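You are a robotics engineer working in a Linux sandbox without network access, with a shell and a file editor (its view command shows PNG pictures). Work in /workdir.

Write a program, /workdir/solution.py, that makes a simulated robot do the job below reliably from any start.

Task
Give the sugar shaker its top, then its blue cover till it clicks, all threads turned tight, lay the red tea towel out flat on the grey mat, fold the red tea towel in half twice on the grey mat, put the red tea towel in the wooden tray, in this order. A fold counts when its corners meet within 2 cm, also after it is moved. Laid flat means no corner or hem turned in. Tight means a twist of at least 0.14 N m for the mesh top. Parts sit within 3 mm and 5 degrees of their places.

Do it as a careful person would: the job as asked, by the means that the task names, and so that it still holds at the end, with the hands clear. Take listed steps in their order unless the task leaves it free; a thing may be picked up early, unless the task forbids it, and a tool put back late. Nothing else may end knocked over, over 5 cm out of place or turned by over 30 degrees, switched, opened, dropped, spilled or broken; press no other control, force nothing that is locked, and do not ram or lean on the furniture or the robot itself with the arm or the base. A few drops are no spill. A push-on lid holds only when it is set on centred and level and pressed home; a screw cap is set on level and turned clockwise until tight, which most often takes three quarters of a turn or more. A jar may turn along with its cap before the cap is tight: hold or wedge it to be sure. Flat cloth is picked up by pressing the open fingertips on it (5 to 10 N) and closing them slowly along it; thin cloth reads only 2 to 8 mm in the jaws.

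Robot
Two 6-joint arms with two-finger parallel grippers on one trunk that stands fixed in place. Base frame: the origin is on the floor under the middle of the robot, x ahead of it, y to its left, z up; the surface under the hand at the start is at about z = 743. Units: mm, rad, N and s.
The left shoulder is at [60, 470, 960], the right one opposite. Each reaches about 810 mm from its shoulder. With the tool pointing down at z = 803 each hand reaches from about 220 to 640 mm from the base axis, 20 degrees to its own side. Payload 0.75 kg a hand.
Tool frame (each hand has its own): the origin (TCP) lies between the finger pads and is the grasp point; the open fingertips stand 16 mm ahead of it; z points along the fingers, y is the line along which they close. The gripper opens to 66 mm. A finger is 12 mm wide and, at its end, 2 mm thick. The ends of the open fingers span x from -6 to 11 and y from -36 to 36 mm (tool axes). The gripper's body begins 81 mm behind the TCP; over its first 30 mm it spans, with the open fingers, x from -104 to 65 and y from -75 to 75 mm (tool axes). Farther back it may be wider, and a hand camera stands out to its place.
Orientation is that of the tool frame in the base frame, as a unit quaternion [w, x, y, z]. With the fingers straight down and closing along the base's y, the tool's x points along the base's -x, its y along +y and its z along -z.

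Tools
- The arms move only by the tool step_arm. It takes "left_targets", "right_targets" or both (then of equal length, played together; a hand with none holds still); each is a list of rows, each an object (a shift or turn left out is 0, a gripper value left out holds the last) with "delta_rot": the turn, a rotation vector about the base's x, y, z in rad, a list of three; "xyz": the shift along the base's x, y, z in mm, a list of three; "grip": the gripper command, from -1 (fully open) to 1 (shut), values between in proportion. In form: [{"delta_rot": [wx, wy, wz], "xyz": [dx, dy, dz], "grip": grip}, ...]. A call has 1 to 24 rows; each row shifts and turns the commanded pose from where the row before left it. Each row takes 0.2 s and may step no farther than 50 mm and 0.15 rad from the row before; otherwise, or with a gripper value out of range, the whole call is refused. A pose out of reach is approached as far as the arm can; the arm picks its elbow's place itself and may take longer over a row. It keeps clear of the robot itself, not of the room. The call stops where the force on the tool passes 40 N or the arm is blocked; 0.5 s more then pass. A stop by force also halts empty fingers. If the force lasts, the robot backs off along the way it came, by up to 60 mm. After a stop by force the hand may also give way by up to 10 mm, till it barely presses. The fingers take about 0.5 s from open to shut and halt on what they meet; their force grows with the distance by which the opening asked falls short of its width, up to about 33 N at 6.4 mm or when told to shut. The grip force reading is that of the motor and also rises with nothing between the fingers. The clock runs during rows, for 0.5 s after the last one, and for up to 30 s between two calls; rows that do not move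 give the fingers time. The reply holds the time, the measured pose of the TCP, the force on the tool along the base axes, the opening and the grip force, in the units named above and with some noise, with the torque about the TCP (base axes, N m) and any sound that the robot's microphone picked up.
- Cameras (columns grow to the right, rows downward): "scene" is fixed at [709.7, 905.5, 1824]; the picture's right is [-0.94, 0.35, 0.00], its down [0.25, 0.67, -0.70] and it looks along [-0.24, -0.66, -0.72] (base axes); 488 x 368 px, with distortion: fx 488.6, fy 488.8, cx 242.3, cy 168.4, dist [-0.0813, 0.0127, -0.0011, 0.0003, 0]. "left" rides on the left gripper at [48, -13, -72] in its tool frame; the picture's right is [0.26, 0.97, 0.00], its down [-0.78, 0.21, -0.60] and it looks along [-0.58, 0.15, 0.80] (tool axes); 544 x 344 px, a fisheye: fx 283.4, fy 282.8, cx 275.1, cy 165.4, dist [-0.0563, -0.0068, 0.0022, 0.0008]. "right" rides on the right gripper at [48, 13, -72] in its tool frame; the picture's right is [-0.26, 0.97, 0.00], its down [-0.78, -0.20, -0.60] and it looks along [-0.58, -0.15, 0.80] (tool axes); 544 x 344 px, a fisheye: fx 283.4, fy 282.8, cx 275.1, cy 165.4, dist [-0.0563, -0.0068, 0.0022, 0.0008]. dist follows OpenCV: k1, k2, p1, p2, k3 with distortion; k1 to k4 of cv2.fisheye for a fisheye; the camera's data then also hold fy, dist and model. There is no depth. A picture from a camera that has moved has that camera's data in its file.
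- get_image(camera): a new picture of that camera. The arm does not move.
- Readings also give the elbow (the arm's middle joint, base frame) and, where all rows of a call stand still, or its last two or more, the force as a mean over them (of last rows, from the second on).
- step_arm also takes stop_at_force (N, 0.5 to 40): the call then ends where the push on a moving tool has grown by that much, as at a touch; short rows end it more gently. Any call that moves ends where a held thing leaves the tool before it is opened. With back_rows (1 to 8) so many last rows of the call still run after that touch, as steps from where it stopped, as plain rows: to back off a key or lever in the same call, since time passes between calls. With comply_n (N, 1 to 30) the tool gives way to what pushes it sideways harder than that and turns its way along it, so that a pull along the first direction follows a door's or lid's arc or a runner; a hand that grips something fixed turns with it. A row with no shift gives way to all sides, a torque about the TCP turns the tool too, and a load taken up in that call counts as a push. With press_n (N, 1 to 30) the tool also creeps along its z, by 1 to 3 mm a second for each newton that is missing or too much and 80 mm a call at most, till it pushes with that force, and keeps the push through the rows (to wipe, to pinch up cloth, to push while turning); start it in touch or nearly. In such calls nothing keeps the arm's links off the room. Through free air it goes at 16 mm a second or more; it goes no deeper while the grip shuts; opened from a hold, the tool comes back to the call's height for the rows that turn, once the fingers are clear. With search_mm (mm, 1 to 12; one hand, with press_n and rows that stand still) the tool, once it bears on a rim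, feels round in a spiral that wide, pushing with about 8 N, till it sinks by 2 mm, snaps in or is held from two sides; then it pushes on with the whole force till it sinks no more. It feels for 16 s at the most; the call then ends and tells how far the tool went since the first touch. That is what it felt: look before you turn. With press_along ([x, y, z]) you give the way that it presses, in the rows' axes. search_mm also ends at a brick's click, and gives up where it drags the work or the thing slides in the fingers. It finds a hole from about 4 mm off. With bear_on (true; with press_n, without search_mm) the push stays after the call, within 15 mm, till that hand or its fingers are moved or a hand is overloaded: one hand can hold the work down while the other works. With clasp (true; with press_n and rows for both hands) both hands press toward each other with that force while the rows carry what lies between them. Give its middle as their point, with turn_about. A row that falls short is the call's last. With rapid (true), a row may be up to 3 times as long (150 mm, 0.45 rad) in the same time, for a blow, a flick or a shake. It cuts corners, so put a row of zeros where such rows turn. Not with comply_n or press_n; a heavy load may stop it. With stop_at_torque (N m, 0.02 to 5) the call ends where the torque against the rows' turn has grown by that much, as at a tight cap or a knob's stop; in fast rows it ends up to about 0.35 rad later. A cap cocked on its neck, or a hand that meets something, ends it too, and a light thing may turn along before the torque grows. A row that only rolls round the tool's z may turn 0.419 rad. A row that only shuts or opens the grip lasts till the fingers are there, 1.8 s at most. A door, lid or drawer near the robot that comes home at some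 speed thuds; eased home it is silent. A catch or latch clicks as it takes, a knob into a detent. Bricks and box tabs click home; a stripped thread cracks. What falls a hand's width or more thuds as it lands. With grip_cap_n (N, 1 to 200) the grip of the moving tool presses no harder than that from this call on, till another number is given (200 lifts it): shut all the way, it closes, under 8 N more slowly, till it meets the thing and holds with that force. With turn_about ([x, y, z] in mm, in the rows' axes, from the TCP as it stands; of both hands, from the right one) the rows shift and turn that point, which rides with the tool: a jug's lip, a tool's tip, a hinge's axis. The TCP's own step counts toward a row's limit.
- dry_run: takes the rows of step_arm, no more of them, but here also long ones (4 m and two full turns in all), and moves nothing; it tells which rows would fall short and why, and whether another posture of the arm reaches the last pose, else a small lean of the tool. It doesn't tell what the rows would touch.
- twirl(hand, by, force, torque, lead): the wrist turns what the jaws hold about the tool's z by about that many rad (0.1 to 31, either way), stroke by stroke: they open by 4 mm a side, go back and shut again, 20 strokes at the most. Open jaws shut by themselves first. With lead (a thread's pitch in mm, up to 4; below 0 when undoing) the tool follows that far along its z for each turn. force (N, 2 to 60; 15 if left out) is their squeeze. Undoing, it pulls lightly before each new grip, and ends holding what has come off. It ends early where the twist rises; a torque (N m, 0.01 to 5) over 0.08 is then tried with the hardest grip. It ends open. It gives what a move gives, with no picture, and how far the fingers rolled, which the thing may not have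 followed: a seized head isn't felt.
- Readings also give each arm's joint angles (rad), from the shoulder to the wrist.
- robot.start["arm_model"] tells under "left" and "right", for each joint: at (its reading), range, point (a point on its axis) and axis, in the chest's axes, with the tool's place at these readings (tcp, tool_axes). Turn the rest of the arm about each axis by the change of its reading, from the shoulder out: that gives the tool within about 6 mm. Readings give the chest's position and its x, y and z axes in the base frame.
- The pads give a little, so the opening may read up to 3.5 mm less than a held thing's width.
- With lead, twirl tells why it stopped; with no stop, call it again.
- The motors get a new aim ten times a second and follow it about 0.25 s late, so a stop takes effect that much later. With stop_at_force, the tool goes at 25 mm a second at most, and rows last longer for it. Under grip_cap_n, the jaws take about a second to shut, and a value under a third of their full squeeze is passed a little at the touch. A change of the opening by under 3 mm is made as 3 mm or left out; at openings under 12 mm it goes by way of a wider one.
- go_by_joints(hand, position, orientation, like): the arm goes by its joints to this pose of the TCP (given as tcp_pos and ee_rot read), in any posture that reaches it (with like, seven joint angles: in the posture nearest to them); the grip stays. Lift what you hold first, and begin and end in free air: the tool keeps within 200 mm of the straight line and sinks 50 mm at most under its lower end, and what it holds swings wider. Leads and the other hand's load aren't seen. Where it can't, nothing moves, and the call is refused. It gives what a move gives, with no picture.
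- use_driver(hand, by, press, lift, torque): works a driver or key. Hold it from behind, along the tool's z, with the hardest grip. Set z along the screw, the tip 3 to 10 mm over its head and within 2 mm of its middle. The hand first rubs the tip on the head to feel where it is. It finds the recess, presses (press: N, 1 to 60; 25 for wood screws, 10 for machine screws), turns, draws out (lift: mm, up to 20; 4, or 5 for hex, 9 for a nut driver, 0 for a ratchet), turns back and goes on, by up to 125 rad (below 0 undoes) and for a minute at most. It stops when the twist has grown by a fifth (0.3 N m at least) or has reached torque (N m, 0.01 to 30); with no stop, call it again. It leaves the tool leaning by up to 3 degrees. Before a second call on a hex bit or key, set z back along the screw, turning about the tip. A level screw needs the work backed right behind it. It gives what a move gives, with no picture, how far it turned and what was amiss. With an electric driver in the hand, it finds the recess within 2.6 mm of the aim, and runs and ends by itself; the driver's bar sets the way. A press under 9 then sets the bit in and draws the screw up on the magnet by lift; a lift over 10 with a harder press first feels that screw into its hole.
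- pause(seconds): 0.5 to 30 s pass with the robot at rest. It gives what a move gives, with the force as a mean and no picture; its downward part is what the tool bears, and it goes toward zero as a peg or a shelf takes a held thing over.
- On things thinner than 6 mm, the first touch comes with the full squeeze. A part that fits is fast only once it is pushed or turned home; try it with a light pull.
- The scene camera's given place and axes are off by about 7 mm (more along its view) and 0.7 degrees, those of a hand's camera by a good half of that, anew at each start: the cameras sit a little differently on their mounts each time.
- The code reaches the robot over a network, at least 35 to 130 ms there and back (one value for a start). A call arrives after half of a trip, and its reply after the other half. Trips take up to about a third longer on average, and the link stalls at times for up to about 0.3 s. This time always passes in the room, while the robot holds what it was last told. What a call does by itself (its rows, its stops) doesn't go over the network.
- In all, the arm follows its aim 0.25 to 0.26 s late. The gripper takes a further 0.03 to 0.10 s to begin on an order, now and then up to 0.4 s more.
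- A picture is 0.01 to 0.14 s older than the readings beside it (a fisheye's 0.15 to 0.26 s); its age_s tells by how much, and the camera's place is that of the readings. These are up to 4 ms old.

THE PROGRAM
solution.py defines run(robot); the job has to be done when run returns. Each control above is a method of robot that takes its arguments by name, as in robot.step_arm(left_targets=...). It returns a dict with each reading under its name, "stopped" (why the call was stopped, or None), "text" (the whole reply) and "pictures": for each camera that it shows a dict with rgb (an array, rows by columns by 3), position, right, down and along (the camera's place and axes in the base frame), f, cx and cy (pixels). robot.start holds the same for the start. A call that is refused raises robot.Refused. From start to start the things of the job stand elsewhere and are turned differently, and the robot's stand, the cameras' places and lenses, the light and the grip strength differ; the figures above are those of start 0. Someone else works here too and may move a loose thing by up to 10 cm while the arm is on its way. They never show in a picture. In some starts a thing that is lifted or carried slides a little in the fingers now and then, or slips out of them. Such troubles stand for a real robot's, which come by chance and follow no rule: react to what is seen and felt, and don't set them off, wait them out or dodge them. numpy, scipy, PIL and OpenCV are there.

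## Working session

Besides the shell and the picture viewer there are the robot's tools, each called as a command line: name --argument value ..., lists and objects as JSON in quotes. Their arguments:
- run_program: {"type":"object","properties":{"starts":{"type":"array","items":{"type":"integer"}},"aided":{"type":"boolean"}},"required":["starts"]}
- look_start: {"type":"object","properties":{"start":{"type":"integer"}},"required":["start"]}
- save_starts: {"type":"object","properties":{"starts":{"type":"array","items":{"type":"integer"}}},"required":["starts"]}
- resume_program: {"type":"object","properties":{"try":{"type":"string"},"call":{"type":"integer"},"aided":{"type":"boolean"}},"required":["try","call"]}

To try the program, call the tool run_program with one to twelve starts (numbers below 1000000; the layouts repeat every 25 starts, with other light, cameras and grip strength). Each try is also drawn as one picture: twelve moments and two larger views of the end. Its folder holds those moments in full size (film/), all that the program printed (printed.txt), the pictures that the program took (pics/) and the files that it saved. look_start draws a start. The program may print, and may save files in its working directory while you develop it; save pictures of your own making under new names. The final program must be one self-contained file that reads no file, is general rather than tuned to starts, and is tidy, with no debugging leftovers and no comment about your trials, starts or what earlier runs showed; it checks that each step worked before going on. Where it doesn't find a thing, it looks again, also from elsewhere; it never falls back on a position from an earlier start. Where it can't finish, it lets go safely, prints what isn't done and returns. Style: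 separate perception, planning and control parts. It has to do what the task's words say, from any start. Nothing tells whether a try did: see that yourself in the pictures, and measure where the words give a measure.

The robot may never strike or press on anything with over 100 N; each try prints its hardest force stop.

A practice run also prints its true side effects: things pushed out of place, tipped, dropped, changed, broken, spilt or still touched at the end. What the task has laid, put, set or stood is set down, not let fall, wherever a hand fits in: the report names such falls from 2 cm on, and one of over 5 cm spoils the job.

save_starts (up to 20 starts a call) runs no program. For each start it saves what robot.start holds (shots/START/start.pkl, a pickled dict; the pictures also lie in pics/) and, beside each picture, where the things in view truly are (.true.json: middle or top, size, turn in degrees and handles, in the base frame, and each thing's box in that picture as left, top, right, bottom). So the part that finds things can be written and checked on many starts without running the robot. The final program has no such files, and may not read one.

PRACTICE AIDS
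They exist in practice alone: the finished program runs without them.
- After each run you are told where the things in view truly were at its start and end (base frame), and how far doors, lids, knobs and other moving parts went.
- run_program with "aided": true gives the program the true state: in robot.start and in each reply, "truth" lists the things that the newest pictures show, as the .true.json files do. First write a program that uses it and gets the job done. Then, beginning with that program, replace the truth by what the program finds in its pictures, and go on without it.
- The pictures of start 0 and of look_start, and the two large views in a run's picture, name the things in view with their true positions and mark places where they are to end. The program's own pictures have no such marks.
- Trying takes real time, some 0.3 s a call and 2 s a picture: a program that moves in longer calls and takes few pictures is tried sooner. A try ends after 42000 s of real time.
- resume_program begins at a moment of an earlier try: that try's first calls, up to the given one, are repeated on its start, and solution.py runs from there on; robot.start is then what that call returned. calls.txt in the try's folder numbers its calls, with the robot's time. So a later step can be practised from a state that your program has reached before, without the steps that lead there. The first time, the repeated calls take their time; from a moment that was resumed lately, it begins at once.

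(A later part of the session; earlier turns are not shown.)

```bash
cd /workdir && cat src/70_spread.py; cat dev/harness.py dev/hooks.py dev/x4.py dev/lib.py dev/sh2.py dev/build.sh
```

```text
# ======================================================================================
# Planning: handling cloth
# ======================================================================================

PINCH_OPENING = 44.0
PINCH_FORCE = 7.0
THINNEST_GRIP = 0.8


def holds_cloth(arm):
    return THINNEST_GRIP < arm.opening < 25.0


def look_down(rig, hand, target, height, swing=0.0):
    """A picture of a place on the table from above."""
    arm = rig.arms[hand]
    azimuth = arm.bearing(target) + swing
    target = at_height(target, MAT_Z)
    for setback in (0.35, 0.6, 0.9, 1.3):
        eye = target + height * (UP - setback * level_direction(azimuth))
        pose = viewing_pose(rig, hand, eye, target + 0.1 * height * level_direction(azimuth), azimuth)
        if arm.reaches(pose):
            break
    rig.move({hand: pose}, grip=OPEN, rest=3)
    return rig.look(hand)


def survey(rig):
    """Maps the towel on and round the mat with both hands' cameras."""
    centre = at_height(rig.calibration.mat, MAT_Z)
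    goals = {}
    for hand in HANDS:
        pose, side = rig.arms[hand].pose, SIDE[hand]
        goals[hand] = [shifted(pose, UP * max(860 - pose[2, 3], 0)),
                       viewing_pose(rig, hand, centre + [-160, 215 * side, 270], centre + [-90, 20 * side, 0], -0.42 * side)]
    rig.move(goals, grip=OPEN, rest=3)
    return ClothMap([rig.look(hand) for hand in HANDS])


def pinch_pose(arm, point, closing):
    """Both fingertips on the table round a point, closing along a heading; None if out of reach."""
    azimuth = min(closing + np.pi / 2, closing - np.pi / 2, key=lambda angle: abs(wrap(angle - arm.bearing(point))))
    for lean in np.arange(0.0, 0.85, 0.05):
        pose = tip_pose(at_height(point, MAT_Z + 2), tool_pose(np.zeros(3), azimuth, lean))
        if arm.reaches(shifted(pose, 60 * UP)):
            return pose
    return None


def pinch_near(cloth, arm, target, closings, margin=6.0):
    """The pinch nearest to the target that has both fingertips well on the cloth."""
    offsets = np.mgrid[-90:91:2, -90:91:2].reshape(2, -1).T
    choices = []
    for closing in closings:
        pads = np.array(list(itertools.product((-PINCH_OPENING / 2, 0, PINCH_OPENING / 2), (-5, 5))))
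        depth = cloth.depth(target[:2] + offsets[:, None] + pads @ turn(closing * UP)[:2, :2].T).min(1)
        cost = length(offsets) + 5 * np.clip(margin - depth, 0, None) + 1000 * (depth < 1)
        choices.append((cost.min(), target[:2] + offsets[cost.argmin()], closing))
    for cost, point, closing in sorted(choices, key=lambda choice: choice[0]):
        pose = pinch_pose(arm, point, closing) if cost < 1000 else None
        if pose is not None:
            return pose
    raise Failure("the towel offers no hold within reach")


def pinch(rig, hand, pose):
    """Presses the open fingertips on the cloth and closes them slowly along it."""
    arm, open_grip = rig.arms[hand], grip_for(PINCH_OPENING)
    rig.move({hand: shifted(pose, 60 * UP)}, grip=open_grip)
    rig.settle({hand: shifted(pose, 20 * UP)}, tolerance=2.5, speed=120.0)
    rig.move({hand: pose}, speed=60.0)
    rig.hold_still([hand], [None] * 4, press_n=PINCH_FORCE)
    rig.hold_still([hand], [None, *np.linspace(open_grip, SHUT, 5)[1:], SHUT], press_n=PINCH_FORCE)
    if not holds_cloth(arm):
        raise Failure("the fingers closed beside the towel")


def carry_cloth(rig, goals, holding, speed=170.0, **options):
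    """A move that fails if one of the holding hands loses the towel."""
    reply = rig.move(goals, speed=speed, **options)
    if not all(holds_cloth(rig.arms[hand]) for hand in holding):
        raise Failure("the towel slipped out of the fingers")
    if reply["stopped"]:
        rig.move({hand: goal[-1] if isinstance(goal, list) else goal for hand, goal in goals.items()}, speed=speed)


def let_go(rig, hands, opening=PINCH_OPENING):
    rig.hold_still(hands, [grip_for(opening)])
    rig.move({hand: rig.arms[hand].leaned(rig.arms[hand].tip + 70 * UP, rig.arms[hand].pose) for hand in hands},
             speed=120.0)


# ======================================================================================
# Planning: spreading the towel
# ======================================================================================

HANG_POINT = np.array([390.0, 0.0, 1310.0])
CATCH_INSET = 20.0


def facing(hand, tip, lean, inward=np.pi / 2):
    """A pose in which the hand points from its own side toward the other hand's."""
    return tip_pose(tip, tool_pose(np.zeros(3), -SIDE[hand] * inward, lean))


def side_by_side(x, y, z, span, lean):
    return {hand: facing(hand, [x, y + SIDE[hand] * span / 2, z], lean) for hand in HANDS}


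def through(*stations):
    return {hand: [station[hand] for station in stations] for hand in stations[0]}


def catch_lowest_corner(rig, holder):
    """Takes the hanging towel's lowest corner edge-on with the free hand; gives its distance from the grip."""
    catcher = other(holder)
    eyes, guesses, widths = [], [], []

    def turns(share):
        return np.radians(10 + 85 * share), np.radians(80 + 40 * share)

    def towel_frame(share):
        return frame(HANG_POINT, turn(-SIDE[holder] * turns(share)[0] * UP))

    def catching(share, tip, setback, lean):
        pose = facing(catcher, carry(towel_frame(share), tip), lean, turns(share)[1])
        return shifted(pose, -setback * unit(at_height(pose[:3, 2], 0)))

    def sight(share, tip, setback, lean):
        carry_cloth(rig, {holder: facing(holder, HANG_POINT, 1.4, turns(share)[0]),
                          catcher: catching(share, tip + 20 * UP, setback, lean)}, [holder], rest=4)
        camera, to_towel = rig.look(catcher, hide_arms=False), inverse(towel_frame(share))
        found = lowest_tip(camera, at_height(carry(towel_frame(share), tip), HANG_POINT[2]))
        if found is None:
            return tip
        eyes.append(carry(to_towel, camera.position))
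        guesses.append(carry(to_towel, found[0]))
        widths.append(found[1] / length(found[0] - camera.position))
        return meeting_point(eyes, guesses)

    rig.hold_still([catcher], [OPEN])
    tip = np.array([0.0, 0.0, -400.0])
    for share in (0.9, 0.5, 0.1):
        tip = sight(share, tip, 170.0, 1.1)
    if len(eyes) < 2:
        raise Failure("the hanging towel's lowest corner was not seen")
    sheet = sheet_heading([heading(tip - eye) for eye in eyes], np.array(widths) * length(tip - np.array(eyes)))
    share = min(np.linspace(0, 1, 21), key=lambda share: abs(np.sin(SIDE[holder] * sum(turns(share)) - sheet)))
    for _ in range(2):
        tip = sight(share, tip, 90.0, 1.3)
        rig.settle({catcher: catching(share, tip + CATCH_INSET * UP, -14.0, 1.3)}, tolerance=4.0, speed=120.0)
        rig.hold_still([catcher], [SHUT])
        if holds_cloth(rig.arms[catcher]):
            return length(tip)
        rig.hold_still([catcher], [OPEN])
    raise Failure("the hanging towel's lowest corner was missed")


def hand_over(rig, holder, span):
    """Leaves the towel to the other hand, which hangs it up."""
    taker, x = other(holder), HANG_POINT[0]
    carry_cloth(rig, side_by_side(x, 0.0, 1120.0, 0.7 * span, 1.0), [taker])
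    rig.hold_still([holder], [OPEN])
    carry_cloth(rig, {holder: facing(holder, [x, SIDE[holder] * 280, 1100], 0.9)}, [taker])
    carry_cloth(rig, {taker: facing(taker, HANG_POINT, 1.4),
                      holder: facing(holder, [x, SIDE[holder] * 280, 1000], 1.0)}, [taker])


def lay_diagonal(rig, span):
    """Stretches the towel between opposite corners and draws it onto the mat, so that all corners show."""
    x, y = rig.calibration.mat[:2]
    carry_cloth(rig, through(side_by_side(HANG_POINT[0], 0.0, 1100.0, 0.7 * span, 1.2),
                             side_by_side(x, y / 2, 1060.0, span, 1.1),
                             side_by_side(x + 110, y, 1000.0, span, 1.0), side_by_side(x + 80, y, 915.0, span, 0.9),
                             side_by_side(x - 90, y, 780.0, span, 0.7), side_by_side(x - 120, y, 760.0, span, 0.7)), HANDS)
    let_go(rig, HANDS, 30.0)


def open_out(rig, place):
    """Picks the heap up, changes hands at its lowest corners and lays it down half open."""
    holder = min(HANDS, key=lambda hand: rig.arms[hand].distance(place))
    arm = rig.arms[holder]
    retire(rig, [other(holder)])
    heap = ClothMap([look_down(rig, holder, place, 260.0, swing) for swing in (-0.4, 0.4)])
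    if heap.area < 5000:
        raise Failure("the towel is not where it was seen")
    end = heap.outline[np.argmax(length(heap.outline - heap.centre))]
    pinch(rig, holder, pinch_near(heap, arm, end, np.radians(np.arange(0, 180, 15)), 10.0))
    carry_cloth(rig, {holder: [arm.leaned(arm.tip + 130 * UP, arm.pose),
                               facing(holder, at_height((arm.tip + HANG_POINT) / 2, 1150.0), 1.0, 1.2),
                               facing(holder, HANG_POINT, 1.4)]}, [holder], grip=SHUT)
    for count in range(4):
        span = catch_lowest_corner(rig, holder)
        if count > 0 and span > TOWEL_SIZE[1]:
            return lay_diagonal(rig, min(span - 10, length(TOWEL_SIZE) - 2 * CATCH_INSET - 12))
        hand_over(rig, holder, span)
        holder = other(holder)
    raise Failure("no two opposite corners of the towel were caught")


def take_hem(rig, cloth, start, end, inward):
    """Pinches both ends of a hem, each after a close look."""
    ends = dict(zip(HANDS, (start, end) if start[1] > end[1] else (end, start)))
    for hand in HANDS:
        close = ClothMap([look_down(rig, hand, ends[hand], 150.0)])
        pinch(rig, hand, pinch_near(close, rig.arms[hand], ends[hand] + 6 * inward, [heading(end - start)]))


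def lay_flat(rig, inward):
    """Lifts the towel by the hem that both hands hold and draws it out over the mat, the same side up."""
    arms, mat = rig.arms, mat_frame(rig.calibration.mat)
    hem = arms["left"].tip - arms["right"].tip
    spin = turn(wrap(heading(mat[:3, 1]) - heading(hem)) * UP)
    axes = {hand: spin @ arms[hand].pose[:3, :3] for hand in HANDS}
    body = np.sign(spin @ at_height(inward, 0) @ mat[:3, 0])
    finish = -20 - body * (TOWEL_SIZE[0] / 2 - 12)

    def station(way, height):
        return {hand: arms[hand].leaned(carry(mat, [finish + body * way, SIDE[hand] * length(hem) / 2, height]),
                                        axes[hand]) for hand in HANDS}

    lifted = {hand: arms[hand].leaned(arms[hand].tip + 60 * UP, arms[hand].pose) for hand in HANDS}
    carry_cloth(rig, through(lifted, station(170, 220), station(220, 330)), HANDS, grip=SHUT, rest=3)
    carry_cloth(rig, through(station(260, 260), station(230, 195), station(40, 25), station(0, 7)), HANDS)
    let_go(rig, HANDS)


def find_towel(rig):
    """Where the towel lies, roughly."""
    retire(rig, HANDS)
    cloth = ClothMap([rig.look("scene")], MAT_Z + 15)
    if cloth.area < 8000:
        raise Failure("the red towel was not found")
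    return cloth.centre


def lies_flat(cloth):
    corners, gap = cloth.rectangle()
    sides = np.sort(length(corners - np.roll(corners, 1, 0)))[[0, 2]]
    return gap < 14 and np.all(np.abs(sides - TOWEL_SIZE) < 14)


def spread_step(rig, cloth):
    for start, end, inward in cloth.long_hems()[:1] if cloth is not None and cloth.area > 40000 else []:
        take_hem(rig, cloth, start, end, inward)
        return lay_flat(rig, inward)
    return open_out(rig, find_towel(rig))

# ---------------------------------------------------------------- development harness
import pickle, time, traceback, os, sys
np.set_printoptions(precision=1, suppress=True, linewidth=200)
LOOKS = []
LOGF = open('log.txt', 'w')
STATE = {'truth': None, 'calls': 0, 't': 0.0}
def note(*a):
    print(f"[{STATE['calls']} {STATE['t']:.0f}s]", *a, file=LOGF, flush=True)
def thing(name):
    return [t for t in STATE['truth'] if t['name'] == name][0]
def brief():
    out = []
    for t in STATE['truth'] or []:
        if t['name'] == 'red tea towel':
            out.append(f"towel own {np.array(t['own_corners']).astype(int).tolist()} top {t['top_z']} open {t['lies_open']}")
        elif t['name'] in ('shaker can', 'mesh top', 'blue cover'):
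            out.append(f"{t['name'].split()[1]} {np.array(t['centre']).astype(int).tolist()} y{t['yaw']:.0f} t{t['tilt']}")
    return ' | '.join(out)
class Spy:
    def __init__(self, robot):
        self._r = robot; self.start = robot.start; self.Refused = robot.Refused
        STATE['truth'] = robot.start.get('truth')
    def __getattr__(self, name):
        f = getattr(self._r, name)
        def call(**kw):
            t0 = time.time()
            r = f(**kw)
            STATE['calls'] += 1; STATE['t'] = r.get('time_s', STATE['t'])
            if r.get('truth'):
                old = {t['name']: t for t in STATE['truth'] or []}; old.update({t['name']: t for t in r['truth']}); STATE['truth'] = list(old.values())
            if name != 'get_image':
                extra = [l for l in r['text'].split('\n') if not l.startswith(('time_s', 'left_', 'right_', 'chest', 'left joints', 'right joints'))]
                opts = {k: v for k, v in kw.items() if not k.endswith('targets')}
                hands = [h for h in HANDS if h + '_targets' in kw or kw.get('hand') == h or name == 'pause']
                note('   .', name, opts or '', [len(kw[k]) for k in kw if k.endswith('targets')], f'{time.time()-t0:.1f}s', *[f"{h[0]} p{r[h+'_tcp_pos']} F{r[h+'_wrist_force']} M{r[h+'_moment']} w{r[h+'_grip_width']} g{r[h+'_grasp_force']}" for h in hands if h+'_tcp_pos' in r], *extra, r['stopped'] and 'STOP:' + r['stopped'] or '')
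            return r
        return call
def caller():
    f = sys._getframe(2)
    while f.f_code.co_name.startswith('<') or f.f_code.co_name in ('look_down',): f = f.f_back
    return f.f_code.co_name
_look = Rig.look
def _logged_look(self, name, **kw):
    c = _look(self, name, **kw)
    d = copy.copy(c).__dict__.copy(); d['rgb'] = c.rgb.astype(np.uint8); d['clear'] = c.clear > 0.5
    LOOKS.append(dict(name=name, cam=d, truth=STATE['truth'], call=STATE['calls'], tag=STATE.get('tag') or caller(), mat=self.calibration.mat.copy(),
                      poses={h: a.pose for h, a in self.arms.items()}, opening={h: a.opening for h, a in self.arms.items()}))
    note('look', len(LOOKS) - 1, name, LOOKS[-1]['tag'], brief())
    return c
Rig.look = _logged_look
def snap(rig, tag, *names):
    STATE['tag'] = tag
    out = [rig.look(n) for n in names]
    STATE['tag'] = ''
    return out
def save_cal(rig):
    c = rig.calibration
    pickle.dump(dict(start={k: v for k, v in rig.robot.start.items() if k != 'pictures'} | {'pictures': {k: dict(v) for k, v in rig.robot.start['pictures'].items()}},
                     offsets=c.offsets, mounts=c.mounts, mat=c.mat), open('cal.pkl', 'wb'))
    note('cal', c.mat, c.offsets['left'] * 1000, c.offsets['right'] * 1000, c.mounts['left'][:3], c.mounts['right'][:3])
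def resumed(robot, folder):
    d = pickle.load(open(f'/workdir/runs/{folder}/cal.pkl', 'rb'))
    robot.start = d['start']; rig = Rig(robot); c = rig.calibration
    c.offsets, c.mounts, c.mat = d['offsets'], d['mounts'], d['mat']
    rig.pause()
    for a in rig.arms.values(): a.feel_lead()
    save_cal(rig)
    return rig
def run(robot):
    try:
        experiment(Spy(robot))
    except BaseException as e:
        note(traceback.format_exc()); print('EXC', repr(e)[:200])
    finally:
        pickle.dump(LOOKS, open('looks.pkl', 'wb'))
def variant():
    import re
    return int(re.search(r'start(\d+)', os.getcwd()).group(1))
def corners():
    return np.array(thing('red tea towel')['own_corners'], float)
def hook(name, after=None):
    f = globals()[name]
    def g(*a, **k):
        try:
            r = f(*a, **k)
        except Failure as e:
            note('<', name, 'FAILED', e); raise
        note('<', name, after(r, *a) if after else '')
        return r
    globals()[name] = g
def grips(rig):
    return ' '.join(f"{h[0]}:w{a.opening} tip{a.tip.round(1)}" for h, a in rig.arms.items() if a.opening < 30)
hook('pinch', lambda r, rig, hand, pose: f"{hand} aim {carry(pose, TIP)} lean {np.arccos(-pose[2,2]):.2f} {grips(rig)}")
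def _caught(r, rig, holder):
    if STATE['truth']: rig.look('scene'); return f"span {r:.0f} {grips(rig)} d {[length(corners() - a.tip).round().tolist() for a in rig.arms.values()]}"
    return f"span {r:.0f} {grips(rig)}"
hook('catch_lowest_corner', _caught)
hook('sheet_heading', lambda r, h, w: f"{np.degrees(r):.0f} from {np.degrees(h)} {w}")
hook('lay_diagonal'); hook('lay_flat')
def safe(rig):
    rig.hold_still(HANDS, [OPEN]); retire(rig, HANDS)
def flatten(rig, tries=6):
    cloth = None
    for k in range(tries):
        try:
            spread_step(rig, cloth)
        except Failure as e:
            note('FAIL', e); safe(rig)
        cloth = survey(rig)
        if cloth.area > 3000:
            c, gap = cloth.rectangle(); note('SURVEY', cloth.area, length(c - np.roll(c, 1, 0))[:2], round(gap, 1), 'hems', len(cloth.long_hems()), brief().split('towel')[-1])
            if lies_flat(cloth): return cloth
def experiment(robot):
    rig = Rig(robot); calibrate(rig); save_cal(rig)
    cloth = flatten(rig, 4)
    print('flat' if cloth is not None else 'not flat')
import glob,os
_src=''.join(open(f).read() for f in sorted(glob.glob('/workdir/src/[0-8]*.py')))
exec(compile(_src,'lib','exec'))
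import pickle,json,time,sys
from mont import mont
np.set_printoptions(precision=2,suppress=True,linewidth=200)
def bgr(a): return np.clip(a[...,::-1],0,255).astype(np.uint8).copy()
def looks(run):
    L=pickle.load(open(f'/workdir/runs/{run}/looks.pkl','rb'))
    for l in L:
        c=Camera.__new__(Camera); c.__dict__.update(l['cam']); c.rgb=c.rgb.astype(np.float32); c.clear=c.clear.astype(np.float32); l['cam']=c
        l['T']={t['name']:t for t in l['truth'] or []}
    return L
def label(im,t):
    cv2.putText(im,t,(4,14),0,0.5,(0,0,0),3); cv2.putText(im,t,(4,14),0,0.5,(0,255,255),1); return im
from lib import *
# sh2.py cols scale run:idx,idx ... 
ims=[]
for a in sys.argv[3:]:
    run,sel=a.split(':'); L=looks(run); idx=[]
    for t in sel.split(','):
        if t.lstrip('-').isdigit(): idx.append(int(t)%len(L))
        elif '..' in t: idx+=list(range(int(t.split('..')[0]),min(int(t.split('..')[1])+1,len(L))))
        else: idx+=[i for i,l in enumerate(L) if l['tag']==t]
    for i in idx:
        l=L[i]; im=bgr(l['cam'].rgb)
        if 'red tea towel' in l['T']:
            for k,u in enumerate(l['cam'].project(np.array(l['T']['red tea towel']['own_corners']))):
                if abs(u).max()<2000: cv2.circle(im,tuple(u.round().astype(int)),2,(0,255,0),-1); cv2.putText(im,str(k),tuple(u.round().astype(int)+3),0,0.4,(0,255,0),1)
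        ims.append(label(im,f"{run[-7:]} {i} {l['name']} {l['tag']} {l['opening'].get(l['name'],'')}"))
mont(ims,'/workdir/view/a.png',int(sys.argv[1]),float(sys.argv[2]))
#!/bin/bash
cd /workdir
if [ -z "$1" ]; then cat src/*.py > solution.py; else cat src/[0-8]*.py dev/harness.py $(for n in "$@"; do echo dev/$n.py; done) > solution.py; fi
python3 -c "import ast;ast.parse(open('solution.py').read())" && date
```

run_program --starts '[0,1,2,3,4,5,6,7]' --aided true

```text
start 0: the program ran to its end; ended at 336 s after 206 calls; force stops 0; side effects: none; picture: runs/009_start0/film.png
truly, at the start (base frame, mm): shaker can middle [610.0, -385.0, 781.0], turned -101.0 degrees; mesh top middle [704.0, -457.0, 750.0], turned -82.0 degrees; blue cover middle [725.0, 241.0, 746.0], turned -55.0 degrees; red tea towel middle [428.0, 341.0, 762.0], its own corners [[390.0, 315.0, 742.0], [424.0, 227.0, 741.0], [496.0, 242.0, 770.0], [512.0, 443.0, 741.0]], 26% lying open; grey mat top [443.0, -60.0, 743.0], turned -90.0 degrees; linen tray top [399.0, -454.0, 745.0], turned -86.0 degrees; wooden tray middle [399.0, -454.0, 752.0], turned -86.0 degrees
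truly, at the end (base frame, mm): shaker can middle [610.0, -385.0, 781.0], turned -101.0 degrees; mesh top middle [704.0, -457.0, 750.0], turned -82.0 degrees; blue cover middle [725.0, 241.0, 746.0], turned -55.0 degrees; red tea towel middle [383.0, -52.0, 749.0], its own corners [[543.0, 55.0, 745.0], [329.0, 175.0, 751.0], [506.0, -149.0, 744.0], [323.0, -293.0, 744.0]], 59% lying open; grey mat top [443.0, -60.0, 743.0], turned -90.0 degrees; linen tray top [399.0, -454.0, 745.0], turned -86.0 degrees; wooden tray middle [399.0, -454.0, 752.0], turned -86.0 degrees
not flat

start 1: the program ran to its end; ended at 246 s after 142 calls; force stops 0; side effects: none; picture: runs/009_start1/film.png
truly, at the start (base frame, mm): shaker can middle [684.0, -273.0, 781.0], turned -67.0 degrees; mesh top middle [651.0, -395.0, 750.0], turned -125.0 degrees; blue cover middle [712.0, 243.0, 746.0], turned -71.0 degrees; red tea towel middle [428.0, 441.0, 762.0], its own corners [[390.0, 416.0, 742.0], [424.0, 328.0, 741.0], [496.0, 342.0, 770.0], [512.0, 543.0, 741.0]], 26% lying open; grey mat top [443.0, 40.0, 743.0], turned -90.0 degrees; linen tray top [411.0, -356.0, 745.0], turned -89.0 degrees; tea towel middle [68.0, 1048.0, 913.0], its own corners [[-46.0, 881.0, 911.0], [-41.0, 883.0, 913.0], [-43.0, 890.0, 914.0], [-42.0, 894.0, 916.0]], 26% lying open; wooden tray middle [411.0, -356.0, 752.0], turned -89.0 degrees
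truly, at the end (base frame, mm): shaker can middle [684.0, -273.0, 781.0], turned -67.0 degrees; mesh top middle [651.0, -395.0, 750.0], turned -125.0 degrees; blue cover middle [712.0, 243.0, 746.0], turned -71.0 degrees; red tea towel middle [439.0, 35.0, 745.0], its own corners [[579.0, 237.0, 747.0], [314.0, 237.0, 744.0], [288.0, -159.0, 744.0], [569.0, -173.0, 755.0]], 97% lying open; grey mat top [443.0, 40.0, 743.0], turned -90.0 degrees; linen tray top [411.0, -356.0, 745.0], turned -89.0 degrees; wooden tray middle [411.0, -356.0, 752.0], turned -89.0 degrees
not flat

start 2: the program ran to its end; ended at 286 s after 171 calls; force stops 0; side effects: none; picture: runs/009_start2/film.png
truly, at the start (base frame, mm): shaker can middle [715.0, -313.0, 781.0], turned -80.0 degrees; mesh top middle [632.0, -450.0, 750.0], turned -73.0 degrees; blue cover middle [704.0, 202.0, 746.0], turned -128.0 degrees; red tea towel middle [428.0, 341.0, 762.0], its own corners [[390.0, 315.0, 742.0], [424.0, 227.0, 741.0], [496.0, 242.0, 770.0], [512.0, 443.0, 741.0]], 26% lying open; grey mat top [443.0, -60.0, 743.0], turned -90.0 degrees; linen tray top [414.0, -475.0, 745.0], turned -89.0 degrees; wooden tray middle [414.0, -475.0, 752.0], turned -89.0 degrees; tea towel middle [68.0, 948.0, 913.0], its own corners [[-46.0, 781.0, 911.0], [-41.0, 783.0, 913.0], [-42.0, 790.0, 914.0], [-42.0, 794.0, 916.0]], 26% lying open
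truly, at the end (base frame, mm): shaker can middle [715.0, -313.0, 781.0], turned -80.0 degrees; mesh top middle [632.0, -450.0, 750.0], turned -73.0 degrees; blue cover middle [704.0, 202.0, 746.0], turned -128.0 degrees; red tea towel middle [376.0, -55.0, 753.0], its own corners [[308.0, 171.0, 747.0], [479.0, 50.0, 744.0], [347.0, -262.0, 754.0], [454.0, -135.0, 750.0]], 49% lying open; grey mat top [443.0, -60.0, 743.0], turned -90.0 degrees; linen tray top [414.0, -475.0, 745.0], turned -89.0 degrees; wooden tray middle [414.0, -475.0, 752.0], turned -89.0 degrees
not flat

start 3: the program ran to its end; ended at 340 s after 221 calls; force stops 0; side effects: none; picture: runs/009_start3/film.png
truly, at the start (base frame, mm): shaker can middle [628.0, -389.0, 781.0], turned -90.0 degrees; mesh top middle [660.0, -480.0, 750.0], turned -121.0 degrees; blue cover middle [703.0, 241.0, 746.0], turned -70.0 degrees; red tea towel middle [428.0, 341.0, 762.0], its own corners [[390.0, 315.0, 742.0], [424.0, 227.0, 741.0], [496.0, 242.0, 770.0], [512.0, 443.0, 741.0]], 26% lying open; grey mat top [443.0, -60.0, 743.0], turned -90.0 degrees; linen tray top [422.0, -446.0, 745.0], turned -89.0 degrees; tea towel middle [68.0, 948.0, 913.0], its own corners [[-46.0, 781.0, 911.0], [-41.0, 783.0, 913.0], [-42.0, 790.0, 914.0], [-42.0, 794.0, 916.0]], 26% lying open; wooden tray middle [422.0, -446.0, 752.0], turned -89.0 degrees
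truly, at the end (base frame, mm): shaker can middle [628.0, -389.0, 781.0], turned -90.0 degrees; mesh top middle [660.0, -480.0, 750.0], turned -121.0 degrees; blue cover middle [703.0, 241.0, 746.0], turned -70.0 degrees; red tea towel middle [378.0, -65.0, 749.0], its own corners [[370.0, -259.0, 744.0], [420.0, -163.0, 744.0], [297.0, 160.0, 758.0], [537.0, 50.0, 751.0]], 56% lying open; grey mat top [443.0, -60.0, 743.0], turned -90.0 degrees; linen tray top [422.0, -446.0, 745.0], turned -89.0 degrees; wooden tray middle [422.0, -446.0, 752.0], turned -89.0 degrees
not flat

start 4: the program ran to its end; ended at 253 s after 145 calls; force stops 0; side effects: none; picture: runs/009_start4/film.png
truly, at the start (base frame, mm): shaker can middle [657.0, -384.0, 781.0], turned -100.0 degrees; mesh top middle [618.0, -460.0, 750.0], turned -96.0 degrees; blue cover middle [580.0, 264.0, 746.0], turned -94.0 degrees; red tea towel middle [428.0, 341.0, 762.0], its own corners [[390.0, 315.0, 742.0], [424.0, 227.0, 741.0], [496.0, 242.0, 770.0], [512.0, 443.0, 741.0]], 26% lying open; grey mat top [443.0, -60.0, 743.0], turned -90.0 degrees; linen tray top [414.0, -473.0, 745.0], turned -92.0 degrees; wooden tray middle [414.0, -473.0, 752.0], turned -92.0 degrees
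truly, at the end (base frame, mm): shaker can middle [657.0, -384.0, 781.0], turned -100.0 degrees; mesh top middle [618.0, -460.0, 750.0], turned -96.0 degrees; blue cover middle [580.0, 264.0, 746.0], turned -94.0 degrees; red tea towel middle [424.0, -66.0, 745.0], its own corners [[582.0, 124.0, 744.0], [305.0, 140.0, 744.0], [268.0, -249.0, 744.0], [524.0, -266.0, 744.0]], 96% lying open; grey mat top [443.0, -60.0, 743.0], turned -90.0 degrees; linen tray top [414.0, -473.0, 745.0], turned -92.0 degrees; wooden tray middle [414.0, -473.0, 752.0], turned -92.0 degrees
not flat

start 5: the program ran to its end; ended at 235 s after 142 calls; force stops 0; side effects: none; picture: runs/009_start5/film.png
truly, at the start (base frame, mm): shaker can middle [658.0, -365.0, 781.0], turned -97.0 degrees; mesh top middle [626.0, -483.0, 750.0], turned -113.0 degrees; blue cover middle [661.0, 194.0, 746.0], turned -85.0 degrees; red tea towel middle [428.0, 341.0, 762.0], its own corners [[390.0, 316.0, 742.0], [424.0, 228.0, 741.0], [496.0, 242.0, 770.0], [512.0, 443.0, 741.0]], 26% lying open; grey mat top [443.0, -60.0, 743.0], turned -90.0 degrees; linen tray top [414.0, -457.0, 745.0], turned -94.0 degrees; tea towel middle [68.0, 948.0, 913.0], its own corners [[-46.0, 781.0, 911.0], [-41.0, 783.0, 913.0], [-42.0, 790.0, 914.0], [-42.0, 794.0, 916.0]], 26% lying open; wooden tray middle [414.0, -457.0, 752.0], turned -94.0 degrees
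truly, at the end (base frame, mm): shaker can middle [658.0, -365.0, 781.0], turned -97.0 degrees; mesh top middle [626.0, -483.0, 750.0], turned -113.0 degrees; blue cover middle [661.0, 194.0, 746.0], turned -85.0 degrees; red tea towel middle [372.0, 0.0, 762.0], its own corners [[417.0, -46.0, 744.0], [382.0, 96.0, 744.0], [420.0, -82.0, 749.0], [338.0, -128.0, 744.0]], 20% lying open; grey mat top [443.0, -60.0, 743.0], turned -90.0 degrees; linen tray top [414.0, -457.0, 745.0], turned -94.0 degrees; wooden tray middle [414.0, -457.0, 752.0], turned -94.0 degrees
not flat

start 6: the program ran to its end; ended at 321 s after 201 calls; force stops 0; side effects: none; picture: runs/009_start6/film.png
truly, at the start (base frame, mm): shaker can middle [650.0, -357.0, 781.0], turned -68.0 degrees; mesh top middle [637.0, -458.0, 750.0], turned -71.0 degrees; blue cover middle [563.0, 267.0, 746.0], turned -122.0 degrees; red tea towel middle [428.0, 341.0, 762.0], its own corners [[390.0, 315.0, 742.0], [424.0, 227.0, 741.0], [496.0, 242.0, 770.0], [512.0, 443.0, 741.0]], 26% lying open; grey mat top [443.0, -60.0, 743.0], turned -90.0 degrees; linen tray top [409.0, -456.0, 745.0], turned -93.0 degrees; wooden tray middle [409.0, -456.0, 752.0], turned -93.0 degrees
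truly, at the end (base frame, mm): shaker can middle [650.0, -357.0, 781.0], turned -68.0 degrees; mesh top middle [637.0, -458.0, 750.0], turned -71.0 degrees; blue cover middle [563.0, 267.0, 746.0], turned -122.0 degrees; red tea towel middle [381.0, -41.0, 750.0], its own corners [[512.0, 41.0, 746.0], [342.0, 149.0, 753.0], [550.0, -107.0, 749.0], [327.0, -278.0, 747.0]], 57% lying open; grey mat top [443.0, -60.0, 743.0], turned -90.0 degrees; linen tray top [409.0, -456.0, 745.0], turned -93.0 degrees; wooden tray middle [409.0, -456.0, 752.0], turned -93.0 degrees
not flat

start 7: the program ran to its end; ended at 178 s after 115 calls; force stops 0; side effects: none; picture: runs/009_start7/film.png
truly, at the start (base frame, mm): shaker can middle [717.0, -346.0, 781.0], turned -123.0 degrees; mesh top middle [654.0, -431.0, 750.0], turned -84.0 degrees; blue cover middle [570.0, 299.0, 746.0], turned -76.0 degrees; red tea towel middle [428.0, 341.0, 762.0], its own corners [[390.0, 315.0, 742.0], [424.0, 227.0, 741.0], [496.0, 242.0, 770.0], [512.0, 443.0, 741.0]], 26% lying open; grey mat top [443.0, -60.0, 743.0], turned -90.0 degrees; linen tray top [402.0, -469.0, 745.0], turned -86.0 degrees; wooden tray middle [402.0, -469.0, 752.0], turned -86.0 degrees
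truly, at the end (base frame, mm): shaker can middle [717.0, -346.0, 781.0], turned -123.0 degrees; mesh top middle [654.0, -431.0, 750.0], turned -84.0 degrees; blue cover middle [570.0, 299.0, 746.0], turned -76.0 degrees; red tea towel middle [378.0, -48.0, 752.0], its own corners [[444.0, 46.0, 744.0], [295.0, 178.0, 744.0], [527.0, -114.0, 746.0], [306.0, -280.0, 755.0]], 52% lying open; grey mat top [443.0, -60.0, 743.0], turned -90.0 degrees; linen tray top [402.0, -469.0, 745.0], turned -86.0 degrees; wooden tray middle [402.0, -469.0, 752.0], turned -86.0 degrees
not flat
```

```bash
cd /workdir; for s in 0 1 2 3 4 5 6 7; do echo "== $s"; grep -E '\] (<|FAIL|SURVEY)|Traceback|Error' runs/009_start$s/log.txt | grep -v sheet_heading | cut -c1-260; done
```

```text
== 0
[37 53s] < pinch left aim [412. 266. 745.] lean 0.00 l:w2.0 tip[412.9 265.  745.3]
[58 86s] < catch_lowest_corner span 358 l:w2.0 tip[ 391.    -0.2 1307.8] r:w2.0 tip[361.8  54.8 975.2] d [[228.0, 43.0, 249.0, 365.0], [125.0, 304.0, 97.0, 35.0]]
[75 108s] < catch_lowest_corner span 456 l:w2.0 tip[322.8   4.7 879.4] r:w2.0 tip[ 389.5    0.3 1311.1] d [[152.0, 20.0, 289.0, 410.0], [391.0, 457.0, 181.0, 33.0]]
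[79 119s] < lay_diagonal 
[82 122s] SURVEY 66680.0 [233.6 449.7] 127.3 hems 0  own [[546, 56, 744], [321, 157, 744], [522, -159, 744], [342, -291, 752]] top 778.0 open 0.53
[95 148s] < pinch right aim [ 362. -232.  745.] lean 0.00 r:w4.3 tip[ 364.2 -229.9  745.5]
[109 171s] < catch_lowest_corner span 432 l:w2.0 tip[382.6  60.4 905.2] r:w2.7 tip[ 391.7    0.4 1307. ] d [[127.0, 33.0, 298.0, 386.0], [357.0, 433.0, 132.0, 45.0]]
[126 194s] < catch_lowest_corner span 438 l:w2.0 tip[ 390.    -1.6 1307.3] r:w1.6 tip[453.   20.7 897.1] d [[237.0, 26.0, 344.0, 445.0], [185.0, 402.0, 111.0, 31.0]]
[130 204s] < lay_diagonal 
[133 207s] SURVEY 66760.0 [236.6 440.7] 117.1 hems 1  own [[534, 12, 744], [299, 164, 757], [520, -121, 744], [340, -277, 744]] top 778.0 open 0.56
[140 219s] < pinch left aim [331.4 130.2 745. ] lean 0.00 l:w4.3 tip[332.8 127.8 745.8]
[147 234s] < pinch right aim [515.4 -99.8 745. ] lean 0.00 l:w4.3 tip[332.7 127.8 745.8] r:w1.6 tip[523.4 -98.7 745.6]
[152 245s] < lay_flat 
[155 250s] SURVEY 43788.0 [403.3 178.3] 107.8 hems 0  own [[423, 79, 745], [540, 106, 783], [478, 118, 749], [283, -88, 745]] top 798.0 open 0.33
[168 277s] < pinch left aim [540.  76. 745.] lean 0.40 l:w3.1 tip[544.4  67.3 749.8]
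[182 300s] < catch_lowest_corner span 393 l:w2.7 tip[ 391.3   -0.2 1308.2] r:w2.0 tip[323.1 -18.6 942.9] d [[181.0, 33.0, 315.0, 396.0], [217.0, 364.0, 132.0, 24.0]]
[199 323s] < catch_lowest_corner span 440 l:w1.6 tip[327.2  14.7 895.2] r:w2.0 tip[ 391.4   -0.7 1310.5] d [[91.0, 27.0, 253.0, 398.0], [370.0, 440.0, 176.0, 23.0]]
[203 332s] < lay_diagonal 
[206 336s] SURVEY 68276.0 [245.1 465.9] 137.1 hems 0  own [[543, 55, 745], [329, 175, 751], [506, -149, 744], [323, -293, 744]] top 774.0 open 0.59
== 1
[37 48s] < pinch left aim [386. 376. 745.] lean 0.00 l:w4.4 tip[387.2 377.  745. ]
[52 72s] < catch_lowest_corner span 303 l:w4.0 tip[ 390.4    1.1 1308.1] r:w2.0 tip[ 407.2   41.7 1027.5] d [[128.0, 45.0, 255.0, 315.0], [194.0, 301.0, 59.0, 36.0]]
[69 94s] < catch_lowest_corner span 406 l:w2.0 tip[453.  -18.2 929.6] r:w2.0 tip[ 390.1   -0.3 1309.6] d [[82.0, 26.0, 217.0, 361.0], [344.0, 410.0, 175.0, 32.0]]
[73 104s] < lay_diagonal 
[76 108s] SURVEY 68772.0 [443.6 251.5] 131.2 hems 3  own [[544, 124, 744], [324, 266, 744], [480, -64, 745], [325, -178, 744]] top 777.0 open 0.58
[83 123s] < pinch left aim [521.5 120.  745. ] lean 0.00 l:w3.6 tip[522.7 116.2 745.3]
[92 137s] < pinch right aim [ 311.5 -134.   745. ] lean 0.00 l:w3.6 tip[522.8 116.2 745.2] r:w4.8 tip[ 314.2 -132.8  747.3]
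[96 148s] < lay_flat 
[99 153s] SURVEY 104056.0 [279.7 430. ] 38.8 hems 5  own [[551, 211, 744], [274, 217, 744], [317, -161, 747], [548, -119, 744]] top 777.0 open 0.8
[107 171s] < pinch left aim [284.  192.7 745. ] lean 0.00 l:w3.2 tip[285.5 190.3 745.5]
[114 188s] < pinch FAILED the fingers closed beside the towel
[114 188s] FAIL the fingers closed beside the towel
[119 197s] SURVEY 105080.0 [277.5 433.9] 33.4 hems 5  own [[535, 219, 744], [258, 208, 743], [301, -163, 744], [548, -114, 745]] top 775.0 open 0.81
[126 213s] < pinch left aim [274.  184.8 745. ] lean 0.00 l:w4.0 tip[275.8 183.5 745.8]
[135 232s] < pinch right aim [ 314.  -137.2  745. ] lean 0.00 l:w4.0 tip[275.8 183.5 745.8] r:w3.6 tip[ 314.3 -135.3  746.5]
[139 243s] < lay_flat 
[142 246s] SURVEY 118628.0 [437.  294.6] 24.4 hems 8  own [[579, 237, 747], [314, 237, 744], [288, -159, 744], [569, -173, 755]] top 757.0 open 0.97
== 2
[37 53s] < pinch left aim [408. 276. 745.] lean 0.00 l:w4.1 tip[409.7 275.6 745.5]
[52 78s] < catch_lowest_corner span 349 l:w1.7 tip[ 391.1   -2.  1306.7] r:w2.0 tip[435.7  54.1 986.7] d [[249.0, 80.0, 241.0, 352.0], [112.0, 269.0, 101.0, 25.0]]
[69 101s] < catch_lowest_corner span 424 l:w1.7 tip[464.8 -13.8 911.5] r:w2.0 tip[ 390.3    0.2 1311.3] d [[153.0, 20.0, 181.0, 387.0], [328.0, 425.0, 228.0, 21.0]]
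[73 111s] < lay_diagonal 
[76 114s] SURVEY 67816.0 [448.5 255.5] 113.9 hems 6  own [[469, 54, 752], [332, 145, 744], [529, -154, 746], [284, -287, 744]] top 780.0 open 0.58
[83 127s] < pinch left aim [307.1 132.6 745. ] lean 0.00 l:w3.5 tip[308.4 130.8 748.1]
[91 143s] < pinch right aim [ 465.1 -147.4  745. ] lean 0.00 l:w2.9 tip[308.4 130.9 748.1] r:w2.6 tip[ 465.9 -146.4  745.2]
[95 153s] < lay_flat 
[98 156s] SURVEY 108112.0 [288.5 421.2] 37.2 hems 4  own [[312, 141, 744], [559, 90, 745], [588, -257, 744], [343, -253, 744]] top 765.0 open 0.87
[107 175s] < pinch left aim [320.  114.3 745. ] lean 0.00 l:w3.5 tip[320.7 111.5 746.2]
[114 190s] < pinch right aim [ 344.  -225.7  745. ] lean 0.00 l:w3.5 tip[320.7 111.6 746.2] r:w1.7 tip[ 345.9 -224.4  745.4]
[115 194s] < lay_flat FAILED the towel slipped out of the fingers
[115 194s] FAIL the towel slipped out of the fingers
[120 202s] SURVEY 71508.0 [441.1 234.1] 101.3 hems 0  own [[505, 260, 741], [566, 206, 741], [524, -94, 744], [417, 168, 744]] top 809.0 open 0.41
[133 228s] < pinch left aim [508. 268. 745.] lean 0.00 l:w3.8 tip[508.7 264.1 741.5]
[147 251s] < catch_lowest_corner span 381 l:w3.5 tip[ 391.5    0.2 1309.6] r:w1.7 tip[359.   35.2 950.8] d [[9.0, 164.0, 385.0, 302.0], [355.0, 211.0, 27.0, 90.0]]
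[164 273s] < catch_lowest_corner span 410 l:w2.0 tip[404.2 -26.7 921.6] r:w1.7 tip[ 391.9    0.4 1307.2] d [[38.0, 59.0, 370.0, 256.0], [415.0, 366.0, 26.0, 141.0]]
[168 282s] < lay_diagonal 
[171 285s] SURVEY 59752.0 [211.2 442.3] 128.1 hems 0  own [[308, 171, 747], [479, 50, 744], [347, -262, 754], [454, -135, 750]] top 780.0 open 0.49
== 3
[38 51s] < pinch left aim [406. 262. 745.] lean 0.00 l:w2.7 tip[407.3 260.1 745.4]
[53 74s] < catch_lowest_corner span 386 l:w2.4 tip[ 390.3   -1.4 1308.7] r:w1.8 tip[437.5  31.5 947.3] d [[236.0, 39.0, 346.0, 445.0], [135.0, 336.0, 80.0, 79.0]]
[70 98s] < catch_lowest_corner span 372 l:w1.5 tip[331.3  54.3 962.6] r:w1.8 tip[ 391.4   -1.  1310.6] d [[163.0, 24.0, 151.0, 291.0], [263.0, 381.0, 237.0, 74.0]]
[87 120s] < catch_lowest_corner span 429 l:w1.5 tip[ 391.2   -1.7 1306.3] r:w1.5 tip[448.2  17.1 904.2] d [[244.0, 22.0, 331.0, 438.0], [166.0, 389.0, 109.0, 32.0]]
[91 129s] < lay_diagonal 
[94 132s] SURVEY 61748.0 [450.1 227.6] 127.2 hems 0  own [[523, -23, 744], [316, 167, 751], [484, -158, 766], [310, -278, 744]] top 777.0 open 0.5
[110 156s] < pinch right aim [326. 142. 745.] lean 0.40 r:w11.4 tip[332.  148.5 747.6]
[124 178s] < catch_lowest_corner span 461 l:w1.8 tip[345.3  17.8 872.1] r:w2.4 tip[ 391.2    0.8 1310.1] d [[247.0, 439.0, 105.0, 36.0], [205.0, 12.0, 380.0, 471.0]]
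[145 208s] < catch_lowest_corner FAILED the hanging towel's lowest corner was missed
[145 208s] FAIL the hanging towel's lowest corner was missed
[150 218s] SURVEY 26864.0 [200.8 188.1] 64.3 hems 0  own [[406, 40, 750], [365, -65, 758], [447, -21, 755], [475, 19, 766]] top 826.0 open 0.15
[164 244s] < pinch left aim [338.  40. 745.] lean 0.00 l:w4.5 tip[340.7  35.5 748.5]
[178 266s] < catch_lowest_corner span 236 l:w3.9 tip[ 390.    -0.1 1311.7] r:w1.5 tip[ 443.9   -9.1 1104.3] d [[238.0, 207.0, 86.0, 118.0], [47.0, 43.0, 132.0, 140.0]]
[195 292s] < catch_lowest_corner span 418 l:w2.1 tip[446.8 -13.6 914.8] r:w1.5 tip[ 390.2   -0.9 1308.2] d [[370.0, 255.0, 37.0, 89.0], [41.0, 162.0, 420.0, 368.0]]
[199 302s] < lay_diagonal 
[202 305s] SURVEY 64996.0 [245.6 438. ] 129.0 hems 0  own [[370, -259, 744], [420, -163, 744], [312, 160, 781], [537, 50, 750]] top 781.0 open 0.55
[215 325s] < pinch FAILED the fingers closed beside the towel
[215 325s] FAIL the fingers closed beside the towel
[221 340s] SURVEY 66472.0 [254.  436.2] 134.3 hems 0  own [[370, -259, 744], [420, -163, 744], [297, 160, 758], [537, 50, 751]] top 777.0 open 0.56
== 4
[38 54s] < pinch left aim [398. 260. 745.] lean 0.00 l:w3.5 tip[398.5 259.7 744.3]
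[53 78s] < catch_lowest_corner span 412 l:w2.9 tip[ 389.2   -1.  1308.9] r:w2.0 tip[350.7  36.8 918.8] d [[221.0, 35.0, 339.0, 416.0], [204.0, 395.0, 143.0, 29.0]]
[70 100s] < catch_lowest_corner span 408 l:w1.8 tip[466.8 -40.8 929.9] r:w1.8 tip[ 389.4   -0.2 1310.9] d [[137.0, 30.0, 165.0, 375.0], [315.0, 415.0, 232.0, 25.0]]
[74 110s] < lay_diagonal 
[77 113s] SURVEY 67224.0 [253.9 457.3] 143.4 hems 3  own [[541, 22, 756], [323, 166, 744], [525, -117, 745], [309, -292, 758]] top 777.0 open 0.56
[87 132s] < pinch left aim [515.2   3.5 745. ] lean 0.30 l:w2.9 tip[520.2  -3.1 747.9]
[95 154s] < pinch right aim [ 349.2 -254.5  745. ] lean 0.00 l:w2.9 tip[520.2  -3.1 747.9] r:w6.2 tip[ 351.5 -252.7  745.3]
[99 165s] < lay_flat 
[102 168s] SURVEY 102020.0 [291.1 411.3] 49.7 hems 3  own [[549, 110, 744], [266, 122, 744], [339, -284, 744], [530, -242, 745]] top 777.0 open 0.84
[110 186s] < pinch left aim [275.9  95.  745. ] lean 0.00 l:w3.1 tip[277.1  91.7 745.9]
[117 197s] < pinch right aim [ 343.9 -237.   745. ] lean 0.00 l:w3.3 tip[277.2  91.4 745.9] r:w2.2 tip[ 345.  -237.4  744.8]
[121 208s] < lay_flat 
[124 210s] SURVEY 116548.0 [428.8 290.1] 24.4 hems 5  own [[571, 127, 744], [293, 145, 744], [262, -246, 744], [523, -263, 744]] top 753.0 open 0.97
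[131 227s] < pinch left aim [298.  115.6 745. ] lean 0.00 l:w3.5 tip[298.7 112.5 746. ]
[138 238s] < pinch right aim [ 290.  -224.4  745. ] lean 0.00 l:w3.5 tip[298.8 111.9 745.9] r:w2.2 tip[ 290.5 -222.9  744.7]
[142 249s] < lay_flat 
[145 252s] SURVEY 115888.0 [426.1 291.3] 25.0 hems 7  own [[582, 124, 744], [305, 140, 744], [268, -249, 744], [524, -266, 744]] top 757.0 open 0.96
== 5
[37 49s] < pinch left aim [406. 258. 745.] lean 0.00 l:w2.9 tip[407.1 257.8 742. ]
[51 72s] < catch_lowest_corner span 435 l:w2.6 tip[ 391.1    1.3 1310.8] r:w2.0 tip[330.5  14.5 897.8] d [[172.0, 24.0, 370.0, 441.0], [267.0, 435.0, 144.0, 27.0]]
[72 104s] < catch_lowest_corner FAILED the hanging towel's lowest corner was missed
[72 104s] FAIL the hanging towel's lowest corner was missed
[77 114s] SURVEY 27868.0 [316.8 148. ] 75.2 hems 0  own [[417, -46, 744], [382, 95, 744], [420, -82, 749], [338, -128, 744]] top 804.0 open 0.2
[93 142s] < pinch right aim [402.  94. 745.] lean 0.80 r:w22.0 tip[408.4 106.3 787.5]
[94 146s] FAIL the towel slipped out of the fingers
[99 156s] SURVEY 27868.0 [310.7 148. ] 77.9 hems 0  own [[417, -46, 744], [382, 95, 744], [420, -82, 749], [338, -128, 744]] top 803.0 open 0.2
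[115 184s] < pinch FAILED the fingers closed beside the towel
[115 184s] FAIL the fingers closed beside the towel
[120 194s] SURVEY 27860.0 [308.1 147.7] 78.9 hems 0  own [[417, -46, 744], [382, 95, 744], [420, -82, 749], [338, -128, 744]] top 802.0 open 0.2
[136 221s] < pinch right aim [400.  92. 745.] lean 0.75 r:w22.0 tip[416.6 106.5 799.3]
[137 226s] FAIL the towel slipped out of the fingers
[142 235s] SURVEY 27676.0 [305.1 148.5] 77.0 hems 0  own [[417, -46, 744], [382, 96, 744], [420, -82, 749], [338, -128, 744]] top 802.0 open 0.2
== 6
[37 54s] < pinch left aim [404. 260. 745.] lean 0.00 l:w3.8 tip[405.4 259.7 743.1]
[51 77s] < catch_lowest_corner span 440 l:w2.9 tip[ 389.7   -1.8 1308.5] r:w1.9 tip[324.1  18.9 895.6] d [[164.0, 39.0, 374.0, 447.0], [267.0, 427.0, 135.0, 31.0]]
[69 102s] < catch_lowest_corner span 425 l:w1.6 tip[368.3  45.4 910.7] r:w1.9 tip[ 390.     0.2 1310.6] d [[94.0, 30.0, 181.0, 381.0], [329.0, 420.0, 237.0, 29.0]]
[73 112s] < lay_diagonal 
[76 115s] SURVEY 66724.0 [226.9 456.2] 109.4 hems 0  own [[500, 38, 749], [306, 162, 744], [500, -151, 762], [309, -295, 744]] top 777.0 open 0.54
[89 136s] < pinch right aim [298. 142. 745.] lean 0.60 r:w21.8 tip[300.9 145.8 751. ]
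[103 159s] < catch_lowest_corner span 447 l:w1.9 tip[434.4  35.9 888.8] r:w2.2 tip[ 389.6    0.9 1311.4] d [[277.0, 421.0, 59.0, 28.0], [181.0, 31.0, 389.0, 452.0]]
[120 181s] < catch_lowest_corner span 430 l:w1.9 tip[ 390.3    0.2 1308. ] r:w3.8 tip[451.8 -14.9 906.5] d [[334.0, 428.0, 241.0, 23.0], [156.0, 30.0, 176.0, 391.0]]
[124 190s] < lay_diagonal 
[127 194s] SURVEY 72800.0 [417.7 285.3] 147.2 hems 4  own [[451, -189, 744], [345, -285, 744], [549, 27, 744], [301, 166, 745]] top 773.0 open 0.62
[134 204s] < pinch left aim [523.    9.3 745. ] lean 0.30 l:w2.6 tip[529.4   3.2 748. ]
[142 222s] < pinch right aim [ 337.  -248.7  745. ] lean 0.00 l:w2.6 tip[530.    2.  747.9] r:w7.7 tip[ 339.1 -245.6  746.7]
[143 226s] < lay_flat FAILED the towel slipped out of the fingers
[143 226s] FAIL the towel slipped out of the fingers
[148 234s] SURVEY 28708.0 [286.6 173.9] 88.4 hems 0  own [[379, -83, 744], [401, -8, 744], [395, 184, 743], [361, 73, 744]] top 817.0 open 0.26
[163 262s] < pinch left aim [346. -70. 745.] lean 0.15 l:w4.5 tip[350.8 -70.  748.8]
[177 285s] < catch_lowest_corner span 443 l:w2.6 tip[ 390.8    1.7 1310. ] r:w1.0 tip[340.6   3.5 889.1] d [[151.0, 88.0, 418.0, 447.0], [332.0, 365.0, 84.0, 26.0]]
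[194 308s] < catch_lowest_corner span 449 l:w1.9 tip[390.   -9.2 880.8] r:w1.0 tip[ 391.    -0.7 1309.7] d [[108.0, 25.0, 169.0, 417.0], [357.0, 453.0, 261.0, 19.0]]
[198 318s] < lay_diagonal 
[201 321s] SURVEY 66112.0 [255.4 436.1] 131.2 hems 3  own [[512, 41, 746], [342, 149, 753], [550, -107, 749], [327, -278, 747]] top 781.0 open 0.57
== 7
[38 52s] < pinch left aim [408. 264. 745.] lean 0.00 l:w4.8 tip[409.3 263.2 742.3]
[52 75s] < catch_lowest_corner span 428 l:w4.5 tip[ 390.8    1.1 1310.5] r:w1.8 tip[342.   12.6 902.1] d [[123.0, 33.0, 376.0, 435.0], [334.0, 425.0, 102.0, 27.0]]
[69 97s] < catch_lowest_corner span 444 l:w1.8 tip[452.4 -14.7 891.3] r:w1.8 tip[ 390.8   -0.4 1309.6] d [[129.0, 36.0, 180.0, 408.0], [346.0, 445.0, 243.0, 26.0]]
[73 107s] < lay_diagonal 
[76 111s] SURVEY 62464.0 [229.  451.9] 111.7 hems 0  own [[444, 46, 744], [295, 178, 744], [527, -114, 746], [306, -280, 755]] top 779.0 open 0.52
[84 123s] FAIL the towel offers no hold within reach
[89 133s] SURVEY 62216.0 [229.2 453.7] 112.2 hems 0  own [[444, 46, 744], [295, 178, 744], [527, -114, 746], [306, -280, 755]] top 779.0 open 0.52
[97 146s] FAIL the towel offers no hold within reach
[102 155s] SURVEY 62296.0 [229.2 453.7] 112.6 hems 0  own [[444, 46, 744], [295, 178, 744], [527, -114, 746], [306, -280, 755]] top 779.0 open 0.52
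[110 168s] FAIL the towel offers no hold within reach
[115 178s] SURVEY 62336.0 [229.2 453.7] 111.8 hems 0  own [[444, 46, 744], [295, 178, 744], [527, -114, 746], [306, -280, 755]] top 779.0 open 0.52
```

```bash
cd /workdir/dev && python3 sh2.py 4 0.7 009_start0:survey 009_start1:survey 009_start4:survey
```

```text
(no output)
```

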